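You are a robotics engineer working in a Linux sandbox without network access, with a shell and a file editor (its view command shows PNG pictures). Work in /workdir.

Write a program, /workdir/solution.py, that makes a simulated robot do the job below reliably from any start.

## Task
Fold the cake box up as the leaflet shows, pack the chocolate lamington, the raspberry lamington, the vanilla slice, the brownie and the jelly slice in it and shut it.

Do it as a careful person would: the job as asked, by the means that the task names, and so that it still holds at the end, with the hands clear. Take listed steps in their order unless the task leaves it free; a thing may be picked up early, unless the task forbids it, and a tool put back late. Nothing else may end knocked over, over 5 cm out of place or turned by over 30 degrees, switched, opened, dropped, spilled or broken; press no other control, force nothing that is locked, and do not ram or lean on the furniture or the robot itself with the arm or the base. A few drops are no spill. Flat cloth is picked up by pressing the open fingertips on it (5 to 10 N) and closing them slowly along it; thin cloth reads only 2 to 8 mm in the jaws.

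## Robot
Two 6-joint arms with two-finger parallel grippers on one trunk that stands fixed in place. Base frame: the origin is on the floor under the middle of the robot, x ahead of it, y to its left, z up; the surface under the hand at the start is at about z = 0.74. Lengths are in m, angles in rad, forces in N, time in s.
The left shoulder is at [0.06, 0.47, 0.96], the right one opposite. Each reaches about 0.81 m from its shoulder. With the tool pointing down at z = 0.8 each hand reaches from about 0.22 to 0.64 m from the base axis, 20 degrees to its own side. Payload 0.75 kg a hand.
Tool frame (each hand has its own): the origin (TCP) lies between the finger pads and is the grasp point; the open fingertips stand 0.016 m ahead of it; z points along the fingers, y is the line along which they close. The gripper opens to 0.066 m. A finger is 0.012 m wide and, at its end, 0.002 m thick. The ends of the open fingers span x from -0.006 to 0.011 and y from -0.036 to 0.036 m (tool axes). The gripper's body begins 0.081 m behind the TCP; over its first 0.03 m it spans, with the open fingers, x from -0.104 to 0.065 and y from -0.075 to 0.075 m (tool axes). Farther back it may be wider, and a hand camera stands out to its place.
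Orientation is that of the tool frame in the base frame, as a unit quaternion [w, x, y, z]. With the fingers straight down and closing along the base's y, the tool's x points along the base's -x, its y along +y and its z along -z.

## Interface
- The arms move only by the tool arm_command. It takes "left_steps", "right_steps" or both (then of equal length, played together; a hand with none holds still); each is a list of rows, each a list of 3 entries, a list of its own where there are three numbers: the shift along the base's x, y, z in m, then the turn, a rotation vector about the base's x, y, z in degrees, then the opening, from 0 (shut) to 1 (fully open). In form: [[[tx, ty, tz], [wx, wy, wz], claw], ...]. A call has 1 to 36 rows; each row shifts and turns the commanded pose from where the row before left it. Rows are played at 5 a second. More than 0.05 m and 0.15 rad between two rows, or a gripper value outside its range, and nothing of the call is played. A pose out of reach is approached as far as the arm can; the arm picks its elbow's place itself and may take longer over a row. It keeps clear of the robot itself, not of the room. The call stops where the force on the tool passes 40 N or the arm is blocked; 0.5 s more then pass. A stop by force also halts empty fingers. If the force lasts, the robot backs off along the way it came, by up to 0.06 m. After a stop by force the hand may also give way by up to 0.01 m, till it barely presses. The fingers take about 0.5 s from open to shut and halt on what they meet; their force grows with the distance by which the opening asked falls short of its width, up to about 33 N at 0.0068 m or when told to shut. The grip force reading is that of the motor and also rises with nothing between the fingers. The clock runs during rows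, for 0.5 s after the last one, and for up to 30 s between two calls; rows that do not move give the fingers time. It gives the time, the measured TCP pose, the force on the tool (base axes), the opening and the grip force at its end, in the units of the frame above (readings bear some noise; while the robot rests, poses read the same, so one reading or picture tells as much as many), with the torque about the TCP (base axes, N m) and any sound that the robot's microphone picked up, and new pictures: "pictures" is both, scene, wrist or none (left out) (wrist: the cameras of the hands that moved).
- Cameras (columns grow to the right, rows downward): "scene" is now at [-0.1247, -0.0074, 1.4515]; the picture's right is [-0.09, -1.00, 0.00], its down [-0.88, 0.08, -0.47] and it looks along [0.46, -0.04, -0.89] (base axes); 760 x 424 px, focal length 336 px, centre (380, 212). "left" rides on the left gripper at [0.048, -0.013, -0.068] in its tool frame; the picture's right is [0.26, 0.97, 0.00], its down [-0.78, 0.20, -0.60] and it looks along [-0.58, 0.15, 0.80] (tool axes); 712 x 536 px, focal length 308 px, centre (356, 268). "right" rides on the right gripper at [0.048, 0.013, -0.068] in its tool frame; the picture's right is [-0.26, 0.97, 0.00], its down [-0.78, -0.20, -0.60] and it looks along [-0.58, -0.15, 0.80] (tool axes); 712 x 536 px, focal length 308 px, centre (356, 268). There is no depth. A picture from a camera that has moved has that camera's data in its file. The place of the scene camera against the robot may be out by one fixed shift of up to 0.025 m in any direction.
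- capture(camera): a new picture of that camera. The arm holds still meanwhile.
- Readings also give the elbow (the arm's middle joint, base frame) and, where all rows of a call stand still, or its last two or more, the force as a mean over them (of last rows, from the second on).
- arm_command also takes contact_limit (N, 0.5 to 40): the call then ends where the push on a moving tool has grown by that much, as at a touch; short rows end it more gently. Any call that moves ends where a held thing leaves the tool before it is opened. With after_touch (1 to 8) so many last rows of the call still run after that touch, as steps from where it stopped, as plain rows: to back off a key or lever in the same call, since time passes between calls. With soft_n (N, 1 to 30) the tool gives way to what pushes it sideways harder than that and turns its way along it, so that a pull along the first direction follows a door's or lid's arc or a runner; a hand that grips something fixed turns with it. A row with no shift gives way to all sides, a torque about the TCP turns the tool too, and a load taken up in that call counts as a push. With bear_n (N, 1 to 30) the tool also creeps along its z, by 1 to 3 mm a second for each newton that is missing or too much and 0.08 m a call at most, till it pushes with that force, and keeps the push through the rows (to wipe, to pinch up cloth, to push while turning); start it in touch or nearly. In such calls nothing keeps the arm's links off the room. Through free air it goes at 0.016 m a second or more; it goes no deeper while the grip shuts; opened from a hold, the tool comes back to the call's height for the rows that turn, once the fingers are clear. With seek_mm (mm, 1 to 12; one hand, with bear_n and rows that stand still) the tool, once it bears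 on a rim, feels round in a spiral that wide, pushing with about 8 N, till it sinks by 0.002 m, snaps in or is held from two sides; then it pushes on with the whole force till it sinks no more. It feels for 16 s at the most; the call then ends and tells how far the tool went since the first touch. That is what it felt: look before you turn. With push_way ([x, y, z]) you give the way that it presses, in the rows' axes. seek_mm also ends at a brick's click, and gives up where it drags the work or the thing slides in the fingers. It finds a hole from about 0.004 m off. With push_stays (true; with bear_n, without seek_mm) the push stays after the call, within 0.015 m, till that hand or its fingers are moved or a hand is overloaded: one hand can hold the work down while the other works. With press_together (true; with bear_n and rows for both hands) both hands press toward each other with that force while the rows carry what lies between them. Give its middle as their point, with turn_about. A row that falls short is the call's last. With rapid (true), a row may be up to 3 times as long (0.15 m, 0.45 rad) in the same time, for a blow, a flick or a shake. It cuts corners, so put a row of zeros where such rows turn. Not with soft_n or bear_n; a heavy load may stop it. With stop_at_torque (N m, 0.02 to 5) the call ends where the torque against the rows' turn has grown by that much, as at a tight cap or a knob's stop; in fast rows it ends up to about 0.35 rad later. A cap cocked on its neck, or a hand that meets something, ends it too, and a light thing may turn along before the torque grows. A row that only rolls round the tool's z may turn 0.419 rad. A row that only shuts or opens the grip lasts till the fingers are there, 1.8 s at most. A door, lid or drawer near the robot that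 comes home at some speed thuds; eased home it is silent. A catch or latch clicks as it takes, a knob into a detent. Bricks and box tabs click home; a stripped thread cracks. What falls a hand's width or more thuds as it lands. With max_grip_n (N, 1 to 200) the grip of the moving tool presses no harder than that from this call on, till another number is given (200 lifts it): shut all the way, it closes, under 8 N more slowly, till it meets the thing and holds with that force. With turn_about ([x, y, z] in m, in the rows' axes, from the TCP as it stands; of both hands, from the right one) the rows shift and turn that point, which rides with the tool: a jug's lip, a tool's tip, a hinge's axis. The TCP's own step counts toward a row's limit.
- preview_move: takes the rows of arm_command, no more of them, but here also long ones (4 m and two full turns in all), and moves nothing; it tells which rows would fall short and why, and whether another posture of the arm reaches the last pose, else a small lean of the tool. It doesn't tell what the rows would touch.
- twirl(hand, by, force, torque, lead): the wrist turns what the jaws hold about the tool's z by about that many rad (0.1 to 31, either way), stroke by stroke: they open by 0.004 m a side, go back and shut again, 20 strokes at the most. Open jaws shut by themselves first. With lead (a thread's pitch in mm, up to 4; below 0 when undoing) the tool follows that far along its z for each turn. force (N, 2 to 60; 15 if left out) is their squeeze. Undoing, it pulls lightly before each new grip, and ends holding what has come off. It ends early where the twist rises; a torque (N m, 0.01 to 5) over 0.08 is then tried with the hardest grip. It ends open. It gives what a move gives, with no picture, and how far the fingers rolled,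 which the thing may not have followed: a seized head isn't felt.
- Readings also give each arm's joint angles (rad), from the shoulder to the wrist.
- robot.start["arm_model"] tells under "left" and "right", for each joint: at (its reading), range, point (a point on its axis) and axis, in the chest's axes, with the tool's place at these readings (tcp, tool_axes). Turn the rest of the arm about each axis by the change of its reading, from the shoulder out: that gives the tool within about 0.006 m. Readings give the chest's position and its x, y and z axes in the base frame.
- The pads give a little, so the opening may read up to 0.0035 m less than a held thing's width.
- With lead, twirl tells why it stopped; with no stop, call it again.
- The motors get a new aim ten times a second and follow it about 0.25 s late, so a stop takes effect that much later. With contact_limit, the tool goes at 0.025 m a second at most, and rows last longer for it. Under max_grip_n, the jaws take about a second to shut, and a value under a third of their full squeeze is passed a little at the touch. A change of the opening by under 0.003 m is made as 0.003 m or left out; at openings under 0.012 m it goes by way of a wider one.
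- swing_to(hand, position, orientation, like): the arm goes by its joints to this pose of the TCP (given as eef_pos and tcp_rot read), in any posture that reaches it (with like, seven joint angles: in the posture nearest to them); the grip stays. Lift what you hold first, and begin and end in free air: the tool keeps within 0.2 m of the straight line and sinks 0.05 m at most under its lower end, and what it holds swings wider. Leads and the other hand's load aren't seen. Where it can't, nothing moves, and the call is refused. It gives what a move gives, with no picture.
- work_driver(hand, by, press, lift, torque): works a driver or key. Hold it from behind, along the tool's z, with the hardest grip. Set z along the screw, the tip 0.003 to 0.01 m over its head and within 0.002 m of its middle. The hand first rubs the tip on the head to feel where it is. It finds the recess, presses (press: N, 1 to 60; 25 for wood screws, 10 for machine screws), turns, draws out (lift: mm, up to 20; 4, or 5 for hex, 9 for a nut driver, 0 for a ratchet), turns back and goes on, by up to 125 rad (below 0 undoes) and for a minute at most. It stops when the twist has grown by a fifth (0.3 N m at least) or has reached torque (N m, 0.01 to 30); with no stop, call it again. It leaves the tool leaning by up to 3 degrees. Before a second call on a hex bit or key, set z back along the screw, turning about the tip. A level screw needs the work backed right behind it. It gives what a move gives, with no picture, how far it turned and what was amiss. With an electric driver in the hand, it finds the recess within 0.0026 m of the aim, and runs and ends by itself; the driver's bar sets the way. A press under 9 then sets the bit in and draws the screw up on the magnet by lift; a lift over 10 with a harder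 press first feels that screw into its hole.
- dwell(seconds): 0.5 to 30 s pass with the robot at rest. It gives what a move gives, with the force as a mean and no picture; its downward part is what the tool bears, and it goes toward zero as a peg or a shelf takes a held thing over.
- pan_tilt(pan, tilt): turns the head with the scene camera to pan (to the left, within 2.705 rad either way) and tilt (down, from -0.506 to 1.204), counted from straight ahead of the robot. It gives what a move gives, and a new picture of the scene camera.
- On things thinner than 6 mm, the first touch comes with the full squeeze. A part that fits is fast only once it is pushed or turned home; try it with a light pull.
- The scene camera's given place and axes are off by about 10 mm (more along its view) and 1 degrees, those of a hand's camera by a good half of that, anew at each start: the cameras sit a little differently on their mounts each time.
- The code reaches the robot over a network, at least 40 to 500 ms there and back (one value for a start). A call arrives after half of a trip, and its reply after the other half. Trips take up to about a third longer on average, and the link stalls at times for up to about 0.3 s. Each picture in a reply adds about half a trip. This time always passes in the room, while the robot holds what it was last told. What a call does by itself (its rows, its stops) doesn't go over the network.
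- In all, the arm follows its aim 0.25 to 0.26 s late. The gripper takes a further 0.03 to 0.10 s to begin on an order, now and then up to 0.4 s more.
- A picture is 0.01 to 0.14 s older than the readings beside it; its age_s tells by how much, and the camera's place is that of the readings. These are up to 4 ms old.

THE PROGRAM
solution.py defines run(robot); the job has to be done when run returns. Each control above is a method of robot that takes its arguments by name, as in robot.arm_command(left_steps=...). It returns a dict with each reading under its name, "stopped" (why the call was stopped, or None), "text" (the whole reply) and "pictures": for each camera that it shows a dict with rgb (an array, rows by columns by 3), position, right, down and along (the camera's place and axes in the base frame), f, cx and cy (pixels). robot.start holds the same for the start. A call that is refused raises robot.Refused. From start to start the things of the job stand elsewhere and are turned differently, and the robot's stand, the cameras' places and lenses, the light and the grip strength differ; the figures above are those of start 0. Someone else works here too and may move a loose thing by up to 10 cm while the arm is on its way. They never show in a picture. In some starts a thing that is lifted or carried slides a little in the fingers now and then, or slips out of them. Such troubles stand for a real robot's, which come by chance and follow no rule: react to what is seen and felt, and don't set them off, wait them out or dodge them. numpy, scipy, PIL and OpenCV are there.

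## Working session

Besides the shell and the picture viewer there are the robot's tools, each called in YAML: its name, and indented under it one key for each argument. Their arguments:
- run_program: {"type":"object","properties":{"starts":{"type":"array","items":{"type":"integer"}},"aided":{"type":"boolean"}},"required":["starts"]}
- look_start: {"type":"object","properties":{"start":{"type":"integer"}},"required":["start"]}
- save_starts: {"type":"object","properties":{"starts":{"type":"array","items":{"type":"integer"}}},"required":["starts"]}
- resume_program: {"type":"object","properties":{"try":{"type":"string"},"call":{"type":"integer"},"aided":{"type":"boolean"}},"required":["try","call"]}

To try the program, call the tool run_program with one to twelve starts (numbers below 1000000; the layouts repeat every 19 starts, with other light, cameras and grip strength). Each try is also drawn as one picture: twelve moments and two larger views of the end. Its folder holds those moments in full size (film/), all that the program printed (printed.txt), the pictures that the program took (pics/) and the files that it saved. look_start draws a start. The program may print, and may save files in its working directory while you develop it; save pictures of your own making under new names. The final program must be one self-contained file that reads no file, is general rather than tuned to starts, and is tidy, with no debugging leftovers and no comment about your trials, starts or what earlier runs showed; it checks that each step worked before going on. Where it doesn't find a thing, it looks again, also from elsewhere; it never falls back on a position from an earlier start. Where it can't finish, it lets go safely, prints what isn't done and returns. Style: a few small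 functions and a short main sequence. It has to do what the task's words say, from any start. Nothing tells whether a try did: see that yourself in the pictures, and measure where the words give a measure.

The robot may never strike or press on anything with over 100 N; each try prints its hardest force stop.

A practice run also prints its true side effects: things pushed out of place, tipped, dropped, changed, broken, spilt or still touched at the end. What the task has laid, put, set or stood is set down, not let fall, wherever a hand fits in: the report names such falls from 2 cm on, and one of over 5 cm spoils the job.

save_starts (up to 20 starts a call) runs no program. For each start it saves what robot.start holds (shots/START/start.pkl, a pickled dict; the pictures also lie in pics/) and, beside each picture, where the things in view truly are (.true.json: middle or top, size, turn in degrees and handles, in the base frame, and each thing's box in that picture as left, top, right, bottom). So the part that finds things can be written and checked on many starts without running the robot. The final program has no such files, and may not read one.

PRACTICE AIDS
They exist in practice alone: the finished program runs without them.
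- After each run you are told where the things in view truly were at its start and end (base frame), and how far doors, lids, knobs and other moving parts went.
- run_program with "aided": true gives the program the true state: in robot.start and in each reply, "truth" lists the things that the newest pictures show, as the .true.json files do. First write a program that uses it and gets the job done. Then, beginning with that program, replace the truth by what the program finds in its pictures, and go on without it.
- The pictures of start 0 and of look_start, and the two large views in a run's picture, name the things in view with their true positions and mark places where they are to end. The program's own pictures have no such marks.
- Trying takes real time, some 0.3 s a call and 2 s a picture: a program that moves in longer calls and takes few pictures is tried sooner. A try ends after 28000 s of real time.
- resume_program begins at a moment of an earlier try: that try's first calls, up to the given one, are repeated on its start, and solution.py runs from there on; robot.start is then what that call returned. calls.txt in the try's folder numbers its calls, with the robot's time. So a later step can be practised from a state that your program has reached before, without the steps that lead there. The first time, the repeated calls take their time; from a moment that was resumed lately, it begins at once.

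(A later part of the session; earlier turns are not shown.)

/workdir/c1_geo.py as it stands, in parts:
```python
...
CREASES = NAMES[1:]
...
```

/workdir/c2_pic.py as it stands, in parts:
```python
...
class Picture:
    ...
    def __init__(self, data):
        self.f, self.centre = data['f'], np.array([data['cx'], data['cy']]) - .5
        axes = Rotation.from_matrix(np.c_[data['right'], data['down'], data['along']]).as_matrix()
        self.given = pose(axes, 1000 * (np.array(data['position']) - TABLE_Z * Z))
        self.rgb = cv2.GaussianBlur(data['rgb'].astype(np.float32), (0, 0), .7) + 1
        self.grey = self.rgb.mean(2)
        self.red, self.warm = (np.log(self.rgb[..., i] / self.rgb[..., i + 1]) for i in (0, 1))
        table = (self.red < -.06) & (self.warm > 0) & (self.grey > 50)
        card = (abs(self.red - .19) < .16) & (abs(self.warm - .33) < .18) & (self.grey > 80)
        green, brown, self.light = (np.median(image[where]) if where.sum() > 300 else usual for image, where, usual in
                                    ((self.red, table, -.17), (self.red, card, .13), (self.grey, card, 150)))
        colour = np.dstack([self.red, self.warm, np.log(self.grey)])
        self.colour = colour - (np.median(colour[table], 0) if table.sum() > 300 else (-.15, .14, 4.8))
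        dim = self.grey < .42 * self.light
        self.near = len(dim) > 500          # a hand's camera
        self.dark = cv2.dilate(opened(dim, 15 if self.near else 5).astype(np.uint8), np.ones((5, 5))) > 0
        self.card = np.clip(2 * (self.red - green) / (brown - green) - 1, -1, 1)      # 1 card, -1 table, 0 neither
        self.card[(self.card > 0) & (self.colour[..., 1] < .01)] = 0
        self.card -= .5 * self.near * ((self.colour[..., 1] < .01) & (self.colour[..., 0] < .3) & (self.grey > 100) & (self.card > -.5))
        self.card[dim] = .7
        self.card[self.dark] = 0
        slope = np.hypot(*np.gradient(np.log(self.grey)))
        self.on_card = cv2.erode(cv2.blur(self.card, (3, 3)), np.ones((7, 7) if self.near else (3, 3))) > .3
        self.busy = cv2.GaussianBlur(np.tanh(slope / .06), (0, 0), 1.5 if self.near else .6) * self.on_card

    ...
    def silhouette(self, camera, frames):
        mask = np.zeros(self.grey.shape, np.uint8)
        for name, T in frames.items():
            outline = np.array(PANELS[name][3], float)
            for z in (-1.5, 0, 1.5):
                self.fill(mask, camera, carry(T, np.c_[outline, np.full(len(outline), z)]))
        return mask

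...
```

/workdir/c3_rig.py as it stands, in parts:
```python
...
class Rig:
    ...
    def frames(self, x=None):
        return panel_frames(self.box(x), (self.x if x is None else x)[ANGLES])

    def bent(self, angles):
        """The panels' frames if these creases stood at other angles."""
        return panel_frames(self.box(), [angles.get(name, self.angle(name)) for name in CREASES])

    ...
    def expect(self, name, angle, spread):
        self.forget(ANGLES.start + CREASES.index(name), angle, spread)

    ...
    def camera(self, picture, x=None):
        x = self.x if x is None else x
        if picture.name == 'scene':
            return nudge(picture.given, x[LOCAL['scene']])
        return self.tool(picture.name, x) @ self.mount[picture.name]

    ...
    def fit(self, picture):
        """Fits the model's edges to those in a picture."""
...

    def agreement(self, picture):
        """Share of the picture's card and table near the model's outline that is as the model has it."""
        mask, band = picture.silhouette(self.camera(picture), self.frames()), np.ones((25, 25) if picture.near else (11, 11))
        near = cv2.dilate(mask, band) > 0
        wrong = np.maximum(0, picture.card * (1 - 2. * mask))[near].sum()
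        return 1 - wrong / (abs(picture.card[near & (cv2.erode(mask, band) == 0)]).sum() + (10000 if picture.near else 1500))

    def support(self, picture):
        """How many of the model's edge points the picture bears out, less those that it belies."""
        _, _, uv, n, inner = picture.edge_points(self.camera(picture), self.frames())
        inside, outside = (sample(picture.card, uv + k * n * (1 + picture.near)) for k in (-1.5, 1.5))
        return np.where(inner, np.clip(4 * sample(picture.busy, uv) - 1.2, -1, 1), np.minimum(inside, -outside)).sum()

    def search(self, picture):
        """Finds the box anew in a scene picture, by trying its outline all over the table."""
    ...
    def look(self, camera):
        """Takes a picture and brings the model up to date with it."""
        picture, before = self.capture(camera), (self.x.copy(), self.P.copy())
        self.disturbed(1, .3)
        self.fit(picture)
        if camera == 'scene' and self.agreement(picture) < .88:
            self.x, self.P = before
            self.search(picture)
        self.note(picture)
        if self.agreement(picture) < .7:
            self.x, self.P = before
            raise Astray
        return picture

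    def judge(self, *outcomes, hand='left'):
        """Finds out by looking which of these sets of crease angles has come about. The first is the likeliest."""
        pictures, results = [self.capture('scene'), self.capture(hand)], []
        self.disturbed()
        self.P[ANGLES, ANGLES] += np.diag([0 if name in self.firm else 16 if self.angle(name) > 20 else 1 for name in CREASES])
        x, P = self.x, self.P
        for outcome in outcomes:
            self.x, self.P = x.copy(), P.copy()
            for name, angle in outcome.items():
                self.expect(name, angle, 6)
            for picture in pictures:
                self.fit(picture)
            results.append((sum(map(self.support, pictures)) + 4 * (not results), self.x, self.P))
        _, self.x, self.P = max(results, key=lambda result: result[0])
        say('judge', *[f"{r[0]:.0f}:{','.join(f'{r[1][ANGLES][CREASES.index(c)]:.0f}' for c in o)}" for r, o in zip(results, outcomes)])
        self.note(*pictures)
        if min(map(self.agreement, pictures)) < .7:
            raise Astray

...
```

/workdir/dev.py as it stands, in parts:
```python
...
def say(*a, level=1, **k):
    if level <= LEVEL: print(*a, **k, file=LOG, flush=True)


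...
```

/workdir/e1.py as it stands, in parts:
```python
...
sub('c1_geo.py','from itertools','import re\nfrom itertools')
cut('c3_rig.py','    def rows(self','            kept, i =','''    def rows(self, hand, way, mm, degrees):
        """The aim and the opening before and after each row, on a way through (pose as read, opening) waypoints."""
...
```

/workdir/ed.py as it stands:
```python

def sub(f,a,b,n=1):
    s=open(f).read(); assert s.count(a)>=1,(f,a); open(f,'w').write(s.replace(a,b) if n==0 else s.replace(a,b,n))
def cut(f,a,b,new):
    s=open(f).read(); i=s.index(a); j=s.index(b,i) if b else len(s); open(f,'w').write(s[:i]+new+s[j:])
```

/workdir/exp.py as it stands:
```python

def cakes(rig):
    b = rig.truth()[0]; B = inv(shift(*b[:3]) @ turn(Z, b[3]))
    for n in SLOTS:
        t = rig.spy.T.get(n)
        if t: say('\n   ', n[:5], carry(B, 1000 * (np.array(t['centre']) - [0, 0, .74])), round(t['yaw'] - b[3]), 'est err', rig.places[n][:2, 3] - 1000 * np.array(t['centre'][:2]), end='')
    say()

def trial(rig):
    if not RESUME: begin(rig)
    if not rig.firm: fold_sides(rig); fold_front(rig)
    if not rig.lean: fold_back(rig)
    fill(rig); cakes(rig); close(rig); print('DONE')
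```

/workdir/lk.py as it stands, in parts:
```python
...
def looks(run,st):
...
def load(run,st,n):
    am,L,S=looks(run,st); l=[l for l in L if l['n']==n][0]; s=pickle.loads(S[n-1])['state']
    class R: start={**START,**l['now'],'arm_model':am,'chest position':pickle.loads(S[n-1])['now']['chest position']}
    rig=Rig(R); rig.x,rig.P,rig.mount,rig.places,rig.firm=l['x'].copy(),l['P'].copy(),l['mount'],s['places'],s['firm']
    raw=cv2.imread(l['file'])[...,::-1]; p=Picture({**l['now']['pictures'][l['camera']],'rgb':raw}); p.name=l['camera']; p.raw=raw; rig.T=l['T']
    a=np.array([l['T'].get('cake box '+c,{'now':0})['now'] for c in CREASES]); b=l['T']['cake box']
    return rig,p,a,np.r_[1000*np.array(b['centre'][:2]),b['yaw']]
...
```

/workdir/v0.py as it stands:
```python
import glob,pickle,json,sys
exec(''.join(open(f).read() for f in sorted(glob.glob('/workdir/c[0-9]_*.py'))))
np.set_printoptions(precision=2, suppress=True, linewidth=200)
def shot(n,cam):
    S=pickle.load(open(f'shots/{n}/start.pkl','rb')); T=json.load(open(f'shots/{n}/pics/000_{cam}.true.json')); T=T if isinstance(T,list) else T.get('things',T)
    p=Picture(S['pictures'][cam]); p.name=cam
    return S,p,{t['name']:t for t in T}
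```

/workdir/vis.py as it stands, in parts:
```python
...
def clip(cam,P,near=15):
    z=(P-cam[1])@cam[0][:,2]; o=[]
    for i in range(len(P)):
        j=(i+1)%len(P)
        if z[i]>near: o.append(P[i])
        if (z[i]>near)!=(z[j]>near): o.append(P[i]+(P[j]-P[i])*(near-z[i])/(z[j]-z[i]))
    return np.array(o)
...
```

View /workdir/a.png

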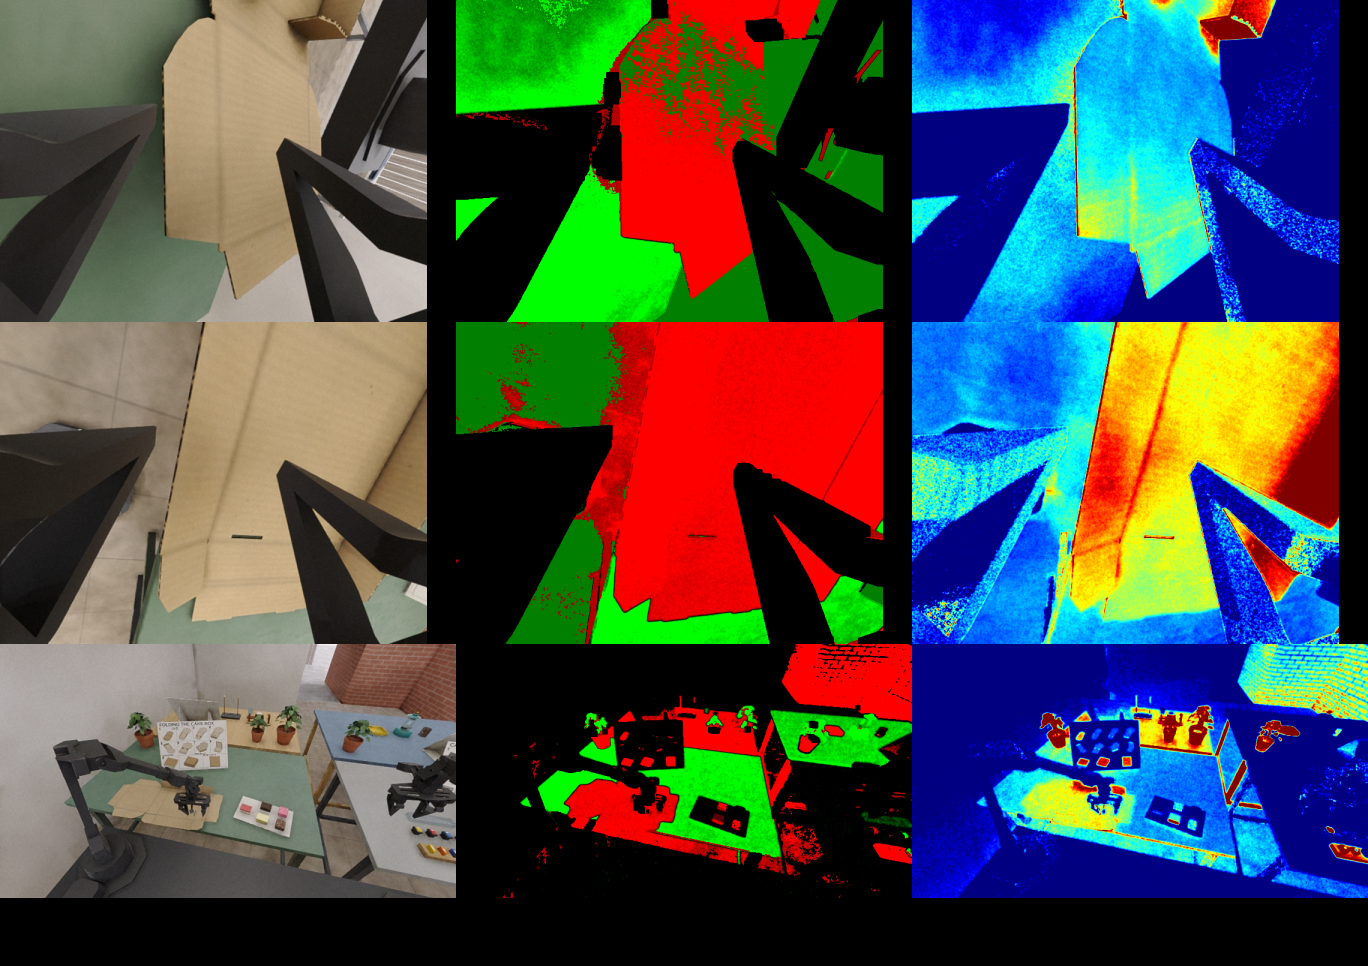

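```bash
cd /workdir && nproc && cat > w5.py <<'E'
from lk import *
from multiprocessing import Pool
def one(a):
    run,st=a; am,L,S=looks(run,st); out=[]
    for l in L:
        if l['file'] is None or l['n']<6 or l['n']-1 not in S: continue
        rig,p,a,b=load(run,st,l['n'])
        nxt=[k for k in range(l['n']+1,l['n']+3) if k in S]
        if not nxt: continue
        x=pickle.loads(S[l['n']+(1 if l['camera']=='scene' and l['n']+1 in S and any(q['n']==l['n']+1 for q in L) else 0)])['state']['x']
        m=p.silhouette(rig.camera(p,x),rig.frames(x)); k=np.ones((21,21) if p.near else (5,5))
        ok=~p.dark&(p.grey>=.42*p.light)
        card=(abs(p.red-.19)<.16)&(abs(p.warm-.33)<.18)&(p.grey>80); table=(p.red<-.06)&(p.warm>0)&(p.grey>50)
        if card.sum()<300 or table.sum()<300: continue
        g,bn=np.median(p.red[table]),np.median(p.red[card]); red=(p.red-g)/(bn-g)>.6
        i=(cv2.erode(m,k)>0)&ok&red; o=(cv2.dilate(m,k)==0)&(cv2.dilate(m,np.ones((61,61) if p.near else (21,21)))>0)&ok&red
        rs=np.random.RandomState(0)
        def take(w):
            v=np.c_[p.warm[w],p.red[w]-bn,np.log(p.grey[w]/p.light)]; return v[rs.permutation(len(v))[:max(0,len(v)//40 if p.near else len(v)//5)]]
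        out.append((run,st,l['n'],p.near,np.median(p.warm[table]),np.median(p.warm[card]),take(i),take(o)))
    return out
if __name__=='__main__':
    R=sum(Pool(4).map(one,[(66,s) for s in (1,2,4,5,6,8,11,13,16,17)]+[(60,s) for s in (1,3,10,15,18)]),[]); pickle.dump(R,open('/tmp/w5.pkl','wb')); print(len(R))
E
time python3 w5.py
```

```text
2
1897
real	0m49.955s
user	1m33.300s
sys	0m3.633s
```

```bash
cd /workdir && cat > w6.py <<'E'
import pickle,numpy as np
np.set_printoptions(precision=2,suppress=True,linewidth=200)
R=pickle.load(open('/tmp/w5.pkl','rb'))
for near in (1,0):
    Q=[r for r in R if r[3]==near and len(r[6])>100]; print('near',near,len(Q),'card-table warm',np.percentile([r[5]-r[4] for r in Q],[0,1,10,50,90,99,100]))
    for name,ref in (('table',lambda r:r[4]),('card',lambda r:r[5]),('mean',lambda r:(r[4]+r[5])/2)):
        lo=np.array([np.percentile(r[6][:,0]-ref(r),5) for r in Q]); O=np.concatenate([r[7][:,0]-ref(r) for r in Q])
        t=np.percentile(lo,1)
        print(' ',name,'card p5: ',np.percentile(lo,[0,1,5,50]),' outside pct',np.percentile(O,[10,25,50,75,90]),' outside below card-1%:',(O<t).mean().round(2))
E
python3 w6.py
```

```text
near 1 974 card-table warm [0.   0.03 0.07 0.11 0.19 0.24 0.32]
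  table card p5:  [-0.5  -0.34 -0.14  0.07]  outside pct [-0.17 -0.14 -0.09 -0.02  0.06]  outside below card-1%: 0.0
  card card p5:  [-0.63 -0.49 -0.3  -0.04]  outside pct [-0.28 -0.24 -0.2  -0.13 -0.05]  outside below card-1%: 0.0
  mean card p5:  [-0.57 -0.41 -0.21  0.01]  outside pct [-0.22 -0.19 -0.14 -0.08  0.  ]  outside below card-1%: 0.0
near 0 843 card-table warm [-0.06 -0.04  0.07  0.11  0.13  0.15  0.16]
  table card p5:  [-0.34 -0.14 -0.05  0.08]  outside pct [-0.18 -0.15 -0.08  0.05  0.07]  outside below card-1%: 0.27
  card card p5:  [-0.35 -0.24 -0.14 -0.03]  outside pct [-0.27 -0.24 -0.18 -0.05 -0.02]  outside below card-1%: 0.25
  mean card p5:  [-0.32 -0.19 -0.09  0.03]  outside pct [-0.22 -0.19 -0.13 -0.    0.02]  outside below card-1%: 0.26
```

```bash
cd /workdir && cat > w6.py <<'E'
import pickle,numpy as np,re
np.set_printoptions(precision=2,suppress=True,linewidth=200)
R=pickle.load(open('/tmp/w5.pkl','rb'))
end={}
for r in R:
    if r[:2] not in end:
        m=re.search(r'STEP (make_ready|pack).* (\d+)\n',open(f'runs/{r[0]:03d}_start{r[1]}/log.txt').read()); end[r[:2]]=int(m[2]) if m else 9999
for near in (1,0):
    Q=[r for r in R if r[3]==near and len(r[6])>100 and r[2]<end[r[:2]]]; print('near',near,len(Q))
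    for name,ref,ts in (('table',lambda r:r[4],(.01,-.02,-.05,-.08)),('card',lambda r:r[5],(-.08,-.11,-.14,-.17)),('mean',lambda r:(r[4]+r[5])/2,(-.03,-.06,-.09,-.12))):
        for t in ts:
            f=np.array([(r[6][:,0]-ref(r)<t).mean() for r in Q]); O=np.concatenate([r[7][:,0]-ref(r) for r in Q])
            print(' ',name,t,'card lost',np.percentile(f,[50,90,97,99,100]),' outside caught',(O<t).mean().round(2))
E
python3 w6.py
```

```text
near 1 749
  table 0.01 card lost [0.   0.03 0.07 0.11 0.63]  outside caught 0.84
  table -0.02 card lost [0.   0.02 0.06 0.07 0.11]  outside caught 0.75
  table -0.05 card lost [0.   0.02 0.06 0.07 0.11]  outside caught 0.65
  table -0.08 card lost [0.   0.02 0.05 0.07 0.11]  outside caught 0.56
  card -0.08 card lost [0.   0.03 0.07 0.12 0.18]  outside caught 0.85
  card -0.11 card lost [0.   0.02 0.06 0.07 0.11]  outside caught 0.77
  card -0.14 card lost [0.   0.02 0.06 0.07 0.11]  outside caught 0.67
  card -0.17 card lost [0.   0.02 0.06 0.07 0.1 ]  outside caught 0.56
  mean -0.03 card lost [0.   0.03 0.06 0.09 0.12]  outside caught 0.86
  mean -0.06 card lost [0.   0.02 0.06 0.07 0.11]  outside caught 0.78
  mean -0.09 card lost [0.   0.02 0.06 0.07 0.11]  outside caught 0.68
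  mean -0.12 card lost [0.   0.02 0.06 0.07 0.11]  outside caught 0.58
near 0 714
  table 0.01 card lost [0.   0.03 0.06 0.09 0.17]  outside caught 0.58
  table -0.02 card lost [0.   0.02 0.06 0.09 0.17]  outside caught 0.55
  table -0.05 card lost [0.   0.02 0.05 0.08 0.17]  outside caught 0.53
  table -0.08 card lost [0.   0.02 0.05 0.08 0.17]  outside caught 0.47
  card -0.08 card lost [0.   0.03 0.06 0.09 0.17]  outside caught 0.6
  card -0.11 card lost [0.   0.03 0.05 0.08 0.17]  outside caught 0.56
  card -0.14 card lost [0.   0.02 0.05 0.08 0.11]  outside caught 0.53
  card -0.17 card lost [0.   0.02 0.05 0.08 0.1 ]  outside caught 0.5
  mean -0.03 card lost [0.   0.03 0.06 0.09 0.17]  outside caught 0.59
  mean -0.06 card lost [0.   0.03 0.05 0.08 0.17]  outside caught 0.56
  mean -0.09 card lost [0.   0.02 0.05 0.08 0.17]  outside caught 0.54
  mean -0.12 card lost [0.   0.02 0.05 0.08 0.17]  outside caught 0.51
```

```bash
cd /workdir && mkdir -p old/ctx14a && cp c[0-9]_*.py dev.py exp.py old/ctx14a/
python3 - <<'E'
from ed import *
sub('c2_pic.py',"""        green, brown, self.light = (np.median(image[where]) if where.sum() > 300 else usual for image, where, usual in
                                    ((self.red, table, -.17), (self.red, card, .13), (self.grey, card, 150)))
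        colour = np.dstack([self.red, self.warm, np.log(self.grey)])
        self.colour = colour - (np.median(colour[table], 0) if table.sum() > 300 else (-.15, .14, 4.8))
""","""        colour = np.dstack([self.red, self.warm, np.log(self.grey)])
        green, brown = (np.median(colour[where], 0) if where.sum() > 300 else usual
                        for where, usual in ((table, (-.16, .14, 4.8)), (card, (.13, .26, 5.))))
        self.colour, self.light, cool = colour - green, np.exp(brown[2]), (green[1] + brown[1]) / 2 - self.warm
""")
sub('c2_pic.py',"""        self.card = np.clip(2 * (self.red - green) / (brown - green) - 1, -1, 1)      # 1 card, -1 table, 0 neither
        self.card[(self.card > 0) & (self.colour[..., 1] < .01)] = 0
        self.card -= .5 * self.near * ((self.colour[..., 1] < .01) & (self.colour[..., 0] < .3) & (self.grey > 100) & (self.card > -.5))
""","""        self.card = np.clip(2 * self.colour[..., 0] / (brown[0] - green[0]) - 1, -1, 1)      # 1 card, -1 table, 0 neither
        self.card[(self.card > 0) & (cool > .04)] = 0
        self.card -= .5 * self.near * ((cool > .07) & (self.colour[..., 0] < .3) & (self.grey > 100) & (self.card > -.5))
""")
sub('c3_rig.py',"""            results.append((sum(map(self.support, pictures)) + 4 * (not results), self.x, self.P))""",
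"""            score = sum(self.support(picture) + 300 * self.agreement(picture) for picture in pictures)
            results.append((score + 6 * (not results), self.x, self.P))""")
sub('c3_rig.py',"""        if self.agreement(picture) < .7:
            self.x, self.P = before
            raise Astray
        return picture
""","""        if self.agreement(picture) < .7:
            self.x, self.P = before
            self.rethink(picture)
            raise Astray
        return picture

    def rethink(self, picture):
        \"\"\"Tries each crease at other angles, in case a single one is why the model does not fit a hand's picture.\"\"\"
        options = [(self.agreement(picture, self.bent({name: angle})), name, angle)
                   for name in CREASES if picture.near and name not in self.firm for angle in range(0, 101, 10)]
        if options and max(options)[0] > .86:
            say('rethink', max(options))
            self.expect(*max(options)[1:], 6)
            self.fit(picture)
""")
sub('c3_rig.py',"""    def agreement(self, picture):""","""    def agreement(self, picture, frames=None):""")
sub('c3_rig.py',"""        mask, band = picture.silhouette(self.camera(picture), self.frames()), np.ones((25, 25) if picture.near else (11, 11))
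""","""        mask = picture.silhouette(self.camera(picture), frames or self.frames())
        band = np.ones((25, 25) if picture.near else (11, 11))
""")
E
cat v0.py | head -20; grep -n "light" c2_pic.py | head
```

```text
import glob,pickle,json,sys
exec(''.join(open(f).read() for f in sorted(glob.glob('/workdir/c[0-9]_*.py'))))
np.set_printoptions(precision=2, suppress=True, linewidth=200)
def shot(n,cam):
    S=pickle.load(open(f'shots/{n}/start.pkl','rb')); T=json.load(open(f'shots/{n}/pics/000_{cam}.true.json')); T=T if isinstance(T,list) else T.get('things',T)
    p=Picture(S['pictures'][cam]); p.name=cam
    return S,p,{t['name']:t for t in T}
19:        self.colour, self.light, cool = colour - green, np.exp(brown[2]), (green[1] + brown[1]) / 2 - self.warm
20:        dim = self.grey < .42 * self.light
```

```bash
cd /workdir; ls; wc -l c[0-9]_*.py dev.py exp.py mk.py; cat mk.py; cat exp.py; cat dev.py
```

```text
a.png
b.png
c1_geo.py
c2_pic.py
c3_rig.py
c3_room.py
c4_fold.py
c5_front.py
c6_lid.py
c7_cake.py
c8_shut.py
c9_main.py
cl.sh
dev.py
e1.py
e2.py
ed.py
exp.py
exp2.py
exp_keep.py
f.sh
kin.py
last.sh
lk.py
maps.py
mk.py
mk.sh
mont.py
o1.txt
o2.txt
old
ortho.py
p0.py
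p1.py
p2.py
p3.py
p4.py
p5.py
pics
pinch.py
r.sh
runs
s1.py
s2.py
s3.py
shots
sim.py
solution.py
start0
stp.py
stq.py
sv.py
t1.py
t10.py
t2.py
t3.py
t4.py
t5.py
t6.py
t7.py
t8.py
t9.py
v0.py
v1.py
v2.py
v3.py
v4.py
v5.py
v6.py
v7.py
v8.py
v9.py
vis.py
w1.py
w2.py
w3.py
w4.py
w5.py
w6.py
xlib.py
xlib2.py
  150 c1_geo.py
  182 c2_pic.py
  458 c3_rig.py
  162 c3_room.py
  178 c4_fold.py
  171 c5_front.py
   80 c6_lid.py
  264 c7_cake.py
  162 c8_shut.py
  110 c9_main.py
  101 dev.py
   13 exp.py
   10 mk.py
 2041 total
# usage: mk.py [run start call]   builds solution.py for experiments (optionally with the state of an earlier try)
import sys,glob,pickle,base64,os
st=''
if len(sys.argv)>3:
    d=f'runs/{int(sys.argv[1]):03d}_start{sys.argv[2]}'; S=pickle.loads(pickle.load(open(d+'/states.pkl','rb'))[int(sys.argv[3])])
    if os.path.exists(d+'/views.pkl'): V=pickle.load(open(d+'/views.pkl','rb')); S['views']={n:V[n] for n in S['vn']}
    st=base64.b64encode(pickle.dumps(S)).decode(); print(d)
s=''.join(open(f).read() for f in sorted(glob.glob('c[0-9]_*.py')))
open('solution.py','w').write(s+f'\nRESUME={st!r}\n'+open('dev.py').read()+open('exp.py').read())
import solution

def cakes(rig):
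    b = rig.truth()[0]; B = inv(shift(*b[:3]) @ turn(Z, b[3]))
    for n in SLOTS:
        t = rig.spy.T.get(n)
        if t: say('\n   ', n[:5], carry(B, 1000 * (np.array(t['centre']) - [0, 0, .74])), round(t['yaw'] - b[3]), 'est err', rig.places[n][:2, 3] - 1000 * np.array(t['centre'][:2]), end='')
    say()

def trial(rig):
    if not RESUME: begin(rig)
    if not rig.firm: fold_sides(rig); fold_front(rig)
    if not rig.lean: fold_back(rig)
    fill(rig); cakes(rig); close(rig); print('DONE')

# ================================================================ development only
import pickle, base64, time
np.set_printoptions(precision=1, suppress=True, linewidth=200)
SHORT = dict(zip(CREASES, 'RS LS RFE LFE RBE LBE FW WT IW BW LID FL RW LW'.split()))
KEEP = ('clicked', 'x', 'P', 'aim', 'trim', 'going', 'jaws', 'mount', 'places', 'firm', 'lean')


class Spy:
    def __init__(s, robot, n0, T):
        s.r, s.n, s.T, s.start, s.Refused, s.log, s.rig = robot, n0, T, robot.start, robot.Refused, {}, None
        s.take(robot.start)

    def take(s, r):
        for t in r.get('truth', []): s.T[t['name']] = t

    def __getattr__(s, name):
        def call(**k):
            if s.rig: s.rig.snap()
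            r = getattr(s.r, name)(**k); s.n += 1; s.take(r)
            for l in r['text'].split('\n'):
                if l.strip() and not l.startswith(('taken', 'time_s', 'left_', 'right_', 'chest', 'head pan', 'left joints allow', 'right joints allow', 'stops so far', 'picture')):
                    say(f'  [{s.n}] ' + l.replace('hand out of reach, approached as far as the arm can', 'OOR')[:120])
            return r
        return call


class Dev(Rig):
    def __init__(s, robot):
        st = pickle.loads(base64.b64decode(RESUME)) if RESUME else None
        spy = Spy(robot, st['n'] if st else 0, st['T'] if st else {})
        s.looks = []; s.seen = {}
        if st:
            spy.start = {**st['now'], **robot.start, 'arm_model': st['now']['arm_model'], 'chest position': st['now']['chest position']}
        super().__init__(spy); spy.rig = s; s.spy = spy
        if st:
            s.__dict__.update(st['state']); s.__dict__.pop('ceiling', 0)
            for n, data in st.get('views', {}).items():
                p = Picture({**data, 'rgb': cv2.imdecode(data['rgb'], 1)}); p.name = 'scene'; p.n = n; s.views.append(p); s.seen[n] = data

    def snap(s):
        extra = {k: v for k, v in s.__dict__.items() if k in KEEP or k in getattr(Rig, 'MORE', ())}
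        now = {k: v for k, v in s.now.items() if k not in ('pictures', 'truth', 'text')}
        now.update({k: s.spy.start[k] for k in ('arm_model', 'chest position')})
        s.spy.log[s.spy.n] = pickle.dumps(dict(n=s.spy.n, T=s.spy.T, now=now, state=extra, vn=[getattr(p, 'n', None) for p in s.views]))

    def play(s, *a, **k):
        s.snap(); keep = s.spy.rig; s.spy.rig = None
        try: return super().play(*a, **k)
        finally: s.spy.rig = keep

    def truth(s):
        T = s.spy.T
        if 'cake box' not in T: return np.r_[s.x[BOX][:3], s.x[BOX][5]], s.x[ANGLES]
        b = T['cake box']
        return np.r_[1000 * (np.array(b['centre']) - [0, 0, .7415]), b['yaw']], np.array([T.get('cake box ' + c, {'now': 0})['now'] for c in CREASES])

    def A(s):
        a, last = s.truth()[1], getattr(s, 'shown', np.zeros(14)); new = abs(a - last) > 1.5; s.shown = np.where(new, a, last)
        return ' '.join(f'{SHORT[c]}={v:.0f}' for c, v, n in zip(CREASES, a, new) if n)

    def st(s, hand, F=None, k=0):
        F = s.box() if F is None else F; p = carry(inv(F) @ s.tool(hand), [0, k * s.width(hand) / 2, 0]); f = F[:3, :3].T @ s.force(hand)
        b = s.truth()[0]; d = carry(inv(s.box()), b[:3])
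        return (f' [{s.spy.n}]({p[0]:.0f},{p[1]:.0f},{p[2]:.0f} w{s.width(hand):.0f} g{s.squeeze(hand):.0f} F{f[0]:.0f},{f[1]:.0f},{f[2]:.0f}'
                f' b{d[0]:.0f},{d[1]:.0f},{b[2]:.0f} y{b[3] - s.x[BOX][5]:.0f} {s.A()})')

    def capture(s, camera):
        p = super().capture(camera); p.n = s.spy.n
        if camera == 'scene': s.seen[p.n] = p.data = {**s.now['pictures'][camera], 'rgb': cv2.imencode('.jpg', s.now['pictures'][camera]['rgb'], [1, 95])[1]}
        s.looks.append(dict(n=s.spy.n, camera=camera, x=s.x.copy(), P=s.P.copy(), mount=dict(s.mount), now={k: v for k, v in s.now.items() if k not in ('text', 'truth')}, T=dict(s.spy.T)))
        s.looks[-1]['now']['pictures'] = {camera: {k: v for k, v in s.now['pictures'][camera].items() if k != 'rgb'}}
        return p

    def note(s, *pictures):
        b, a = s.truth(); d = carry(inv(s.box()), b[:3]); e = s.x[ANGLES]
        say(f' <{s.spy.n}', *[f'{p.name[0]}{s.agreement(p):.2f}' for p in pictures], f'b{d[0]:.0f},{d[1]:.0f} y{b[3] - s.x[BOX][5]:.0f}',
            *[f'{SHORT[c]}={t:.0f}~{v:.0f}' for c, t, v in zip(CREASES, a, e) if abs(t - v) > 3.5 or len(pictures) > 1 and max(abs(t), abs(v)) > 3.5 and c not in s.firm], end='>')
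        for p in pictures:
            im = np.ascontiguousarray(np.clip(p.rgb[..., ::-1], 0, 255).astype(np.uint8))
            _, _, uv, _, inner = p.edge_points(s.camera(p), s.frames())
            for u, i in zip(uv, inner): cv2.circle(im, tuple(np.round(u).astype(int)), int(p.near), (255, 0, 0) if i else (255, 0, 255), -1)
            cv2.imwrite(f'see_{p.n:03d}_{p.name}.jpg', im)

    def done(s):
        s.snap(); pickle.dump({n: s.seen[n] for n in {k for b in s.spy.log.values() for k in pickle.loads(b)['vn']} if n in s.seen}, open('views.pkl', 'wb')); pickle.dump(s.spy.log, open('states.pkl', 'wb')); pickle.dump((s.spy.start['arm_model'], s.looks), open('looks.pkl', 'wb'))


LEVEL, LOG = 1, None
def say(*a, level=1, **k):
    if level <= LEVEL: print(*a, **k, file=LOG, flush=True)


def run(robot):
    global LOG
    LOG = open('log.txt', 'w')
    rig = Dev(robot); t0 = time.time(); print(time.strftime('%X'))
    try: trial(rig)
    except Failed as e: print('FAILED', e)
    finally: rig.done(); rig.shown = np.zeros(14); print(rig.A(), 'real', round(time.time() - t0), 'cpu', round(time.process_time()), 'calls', rig.spy.n)
```

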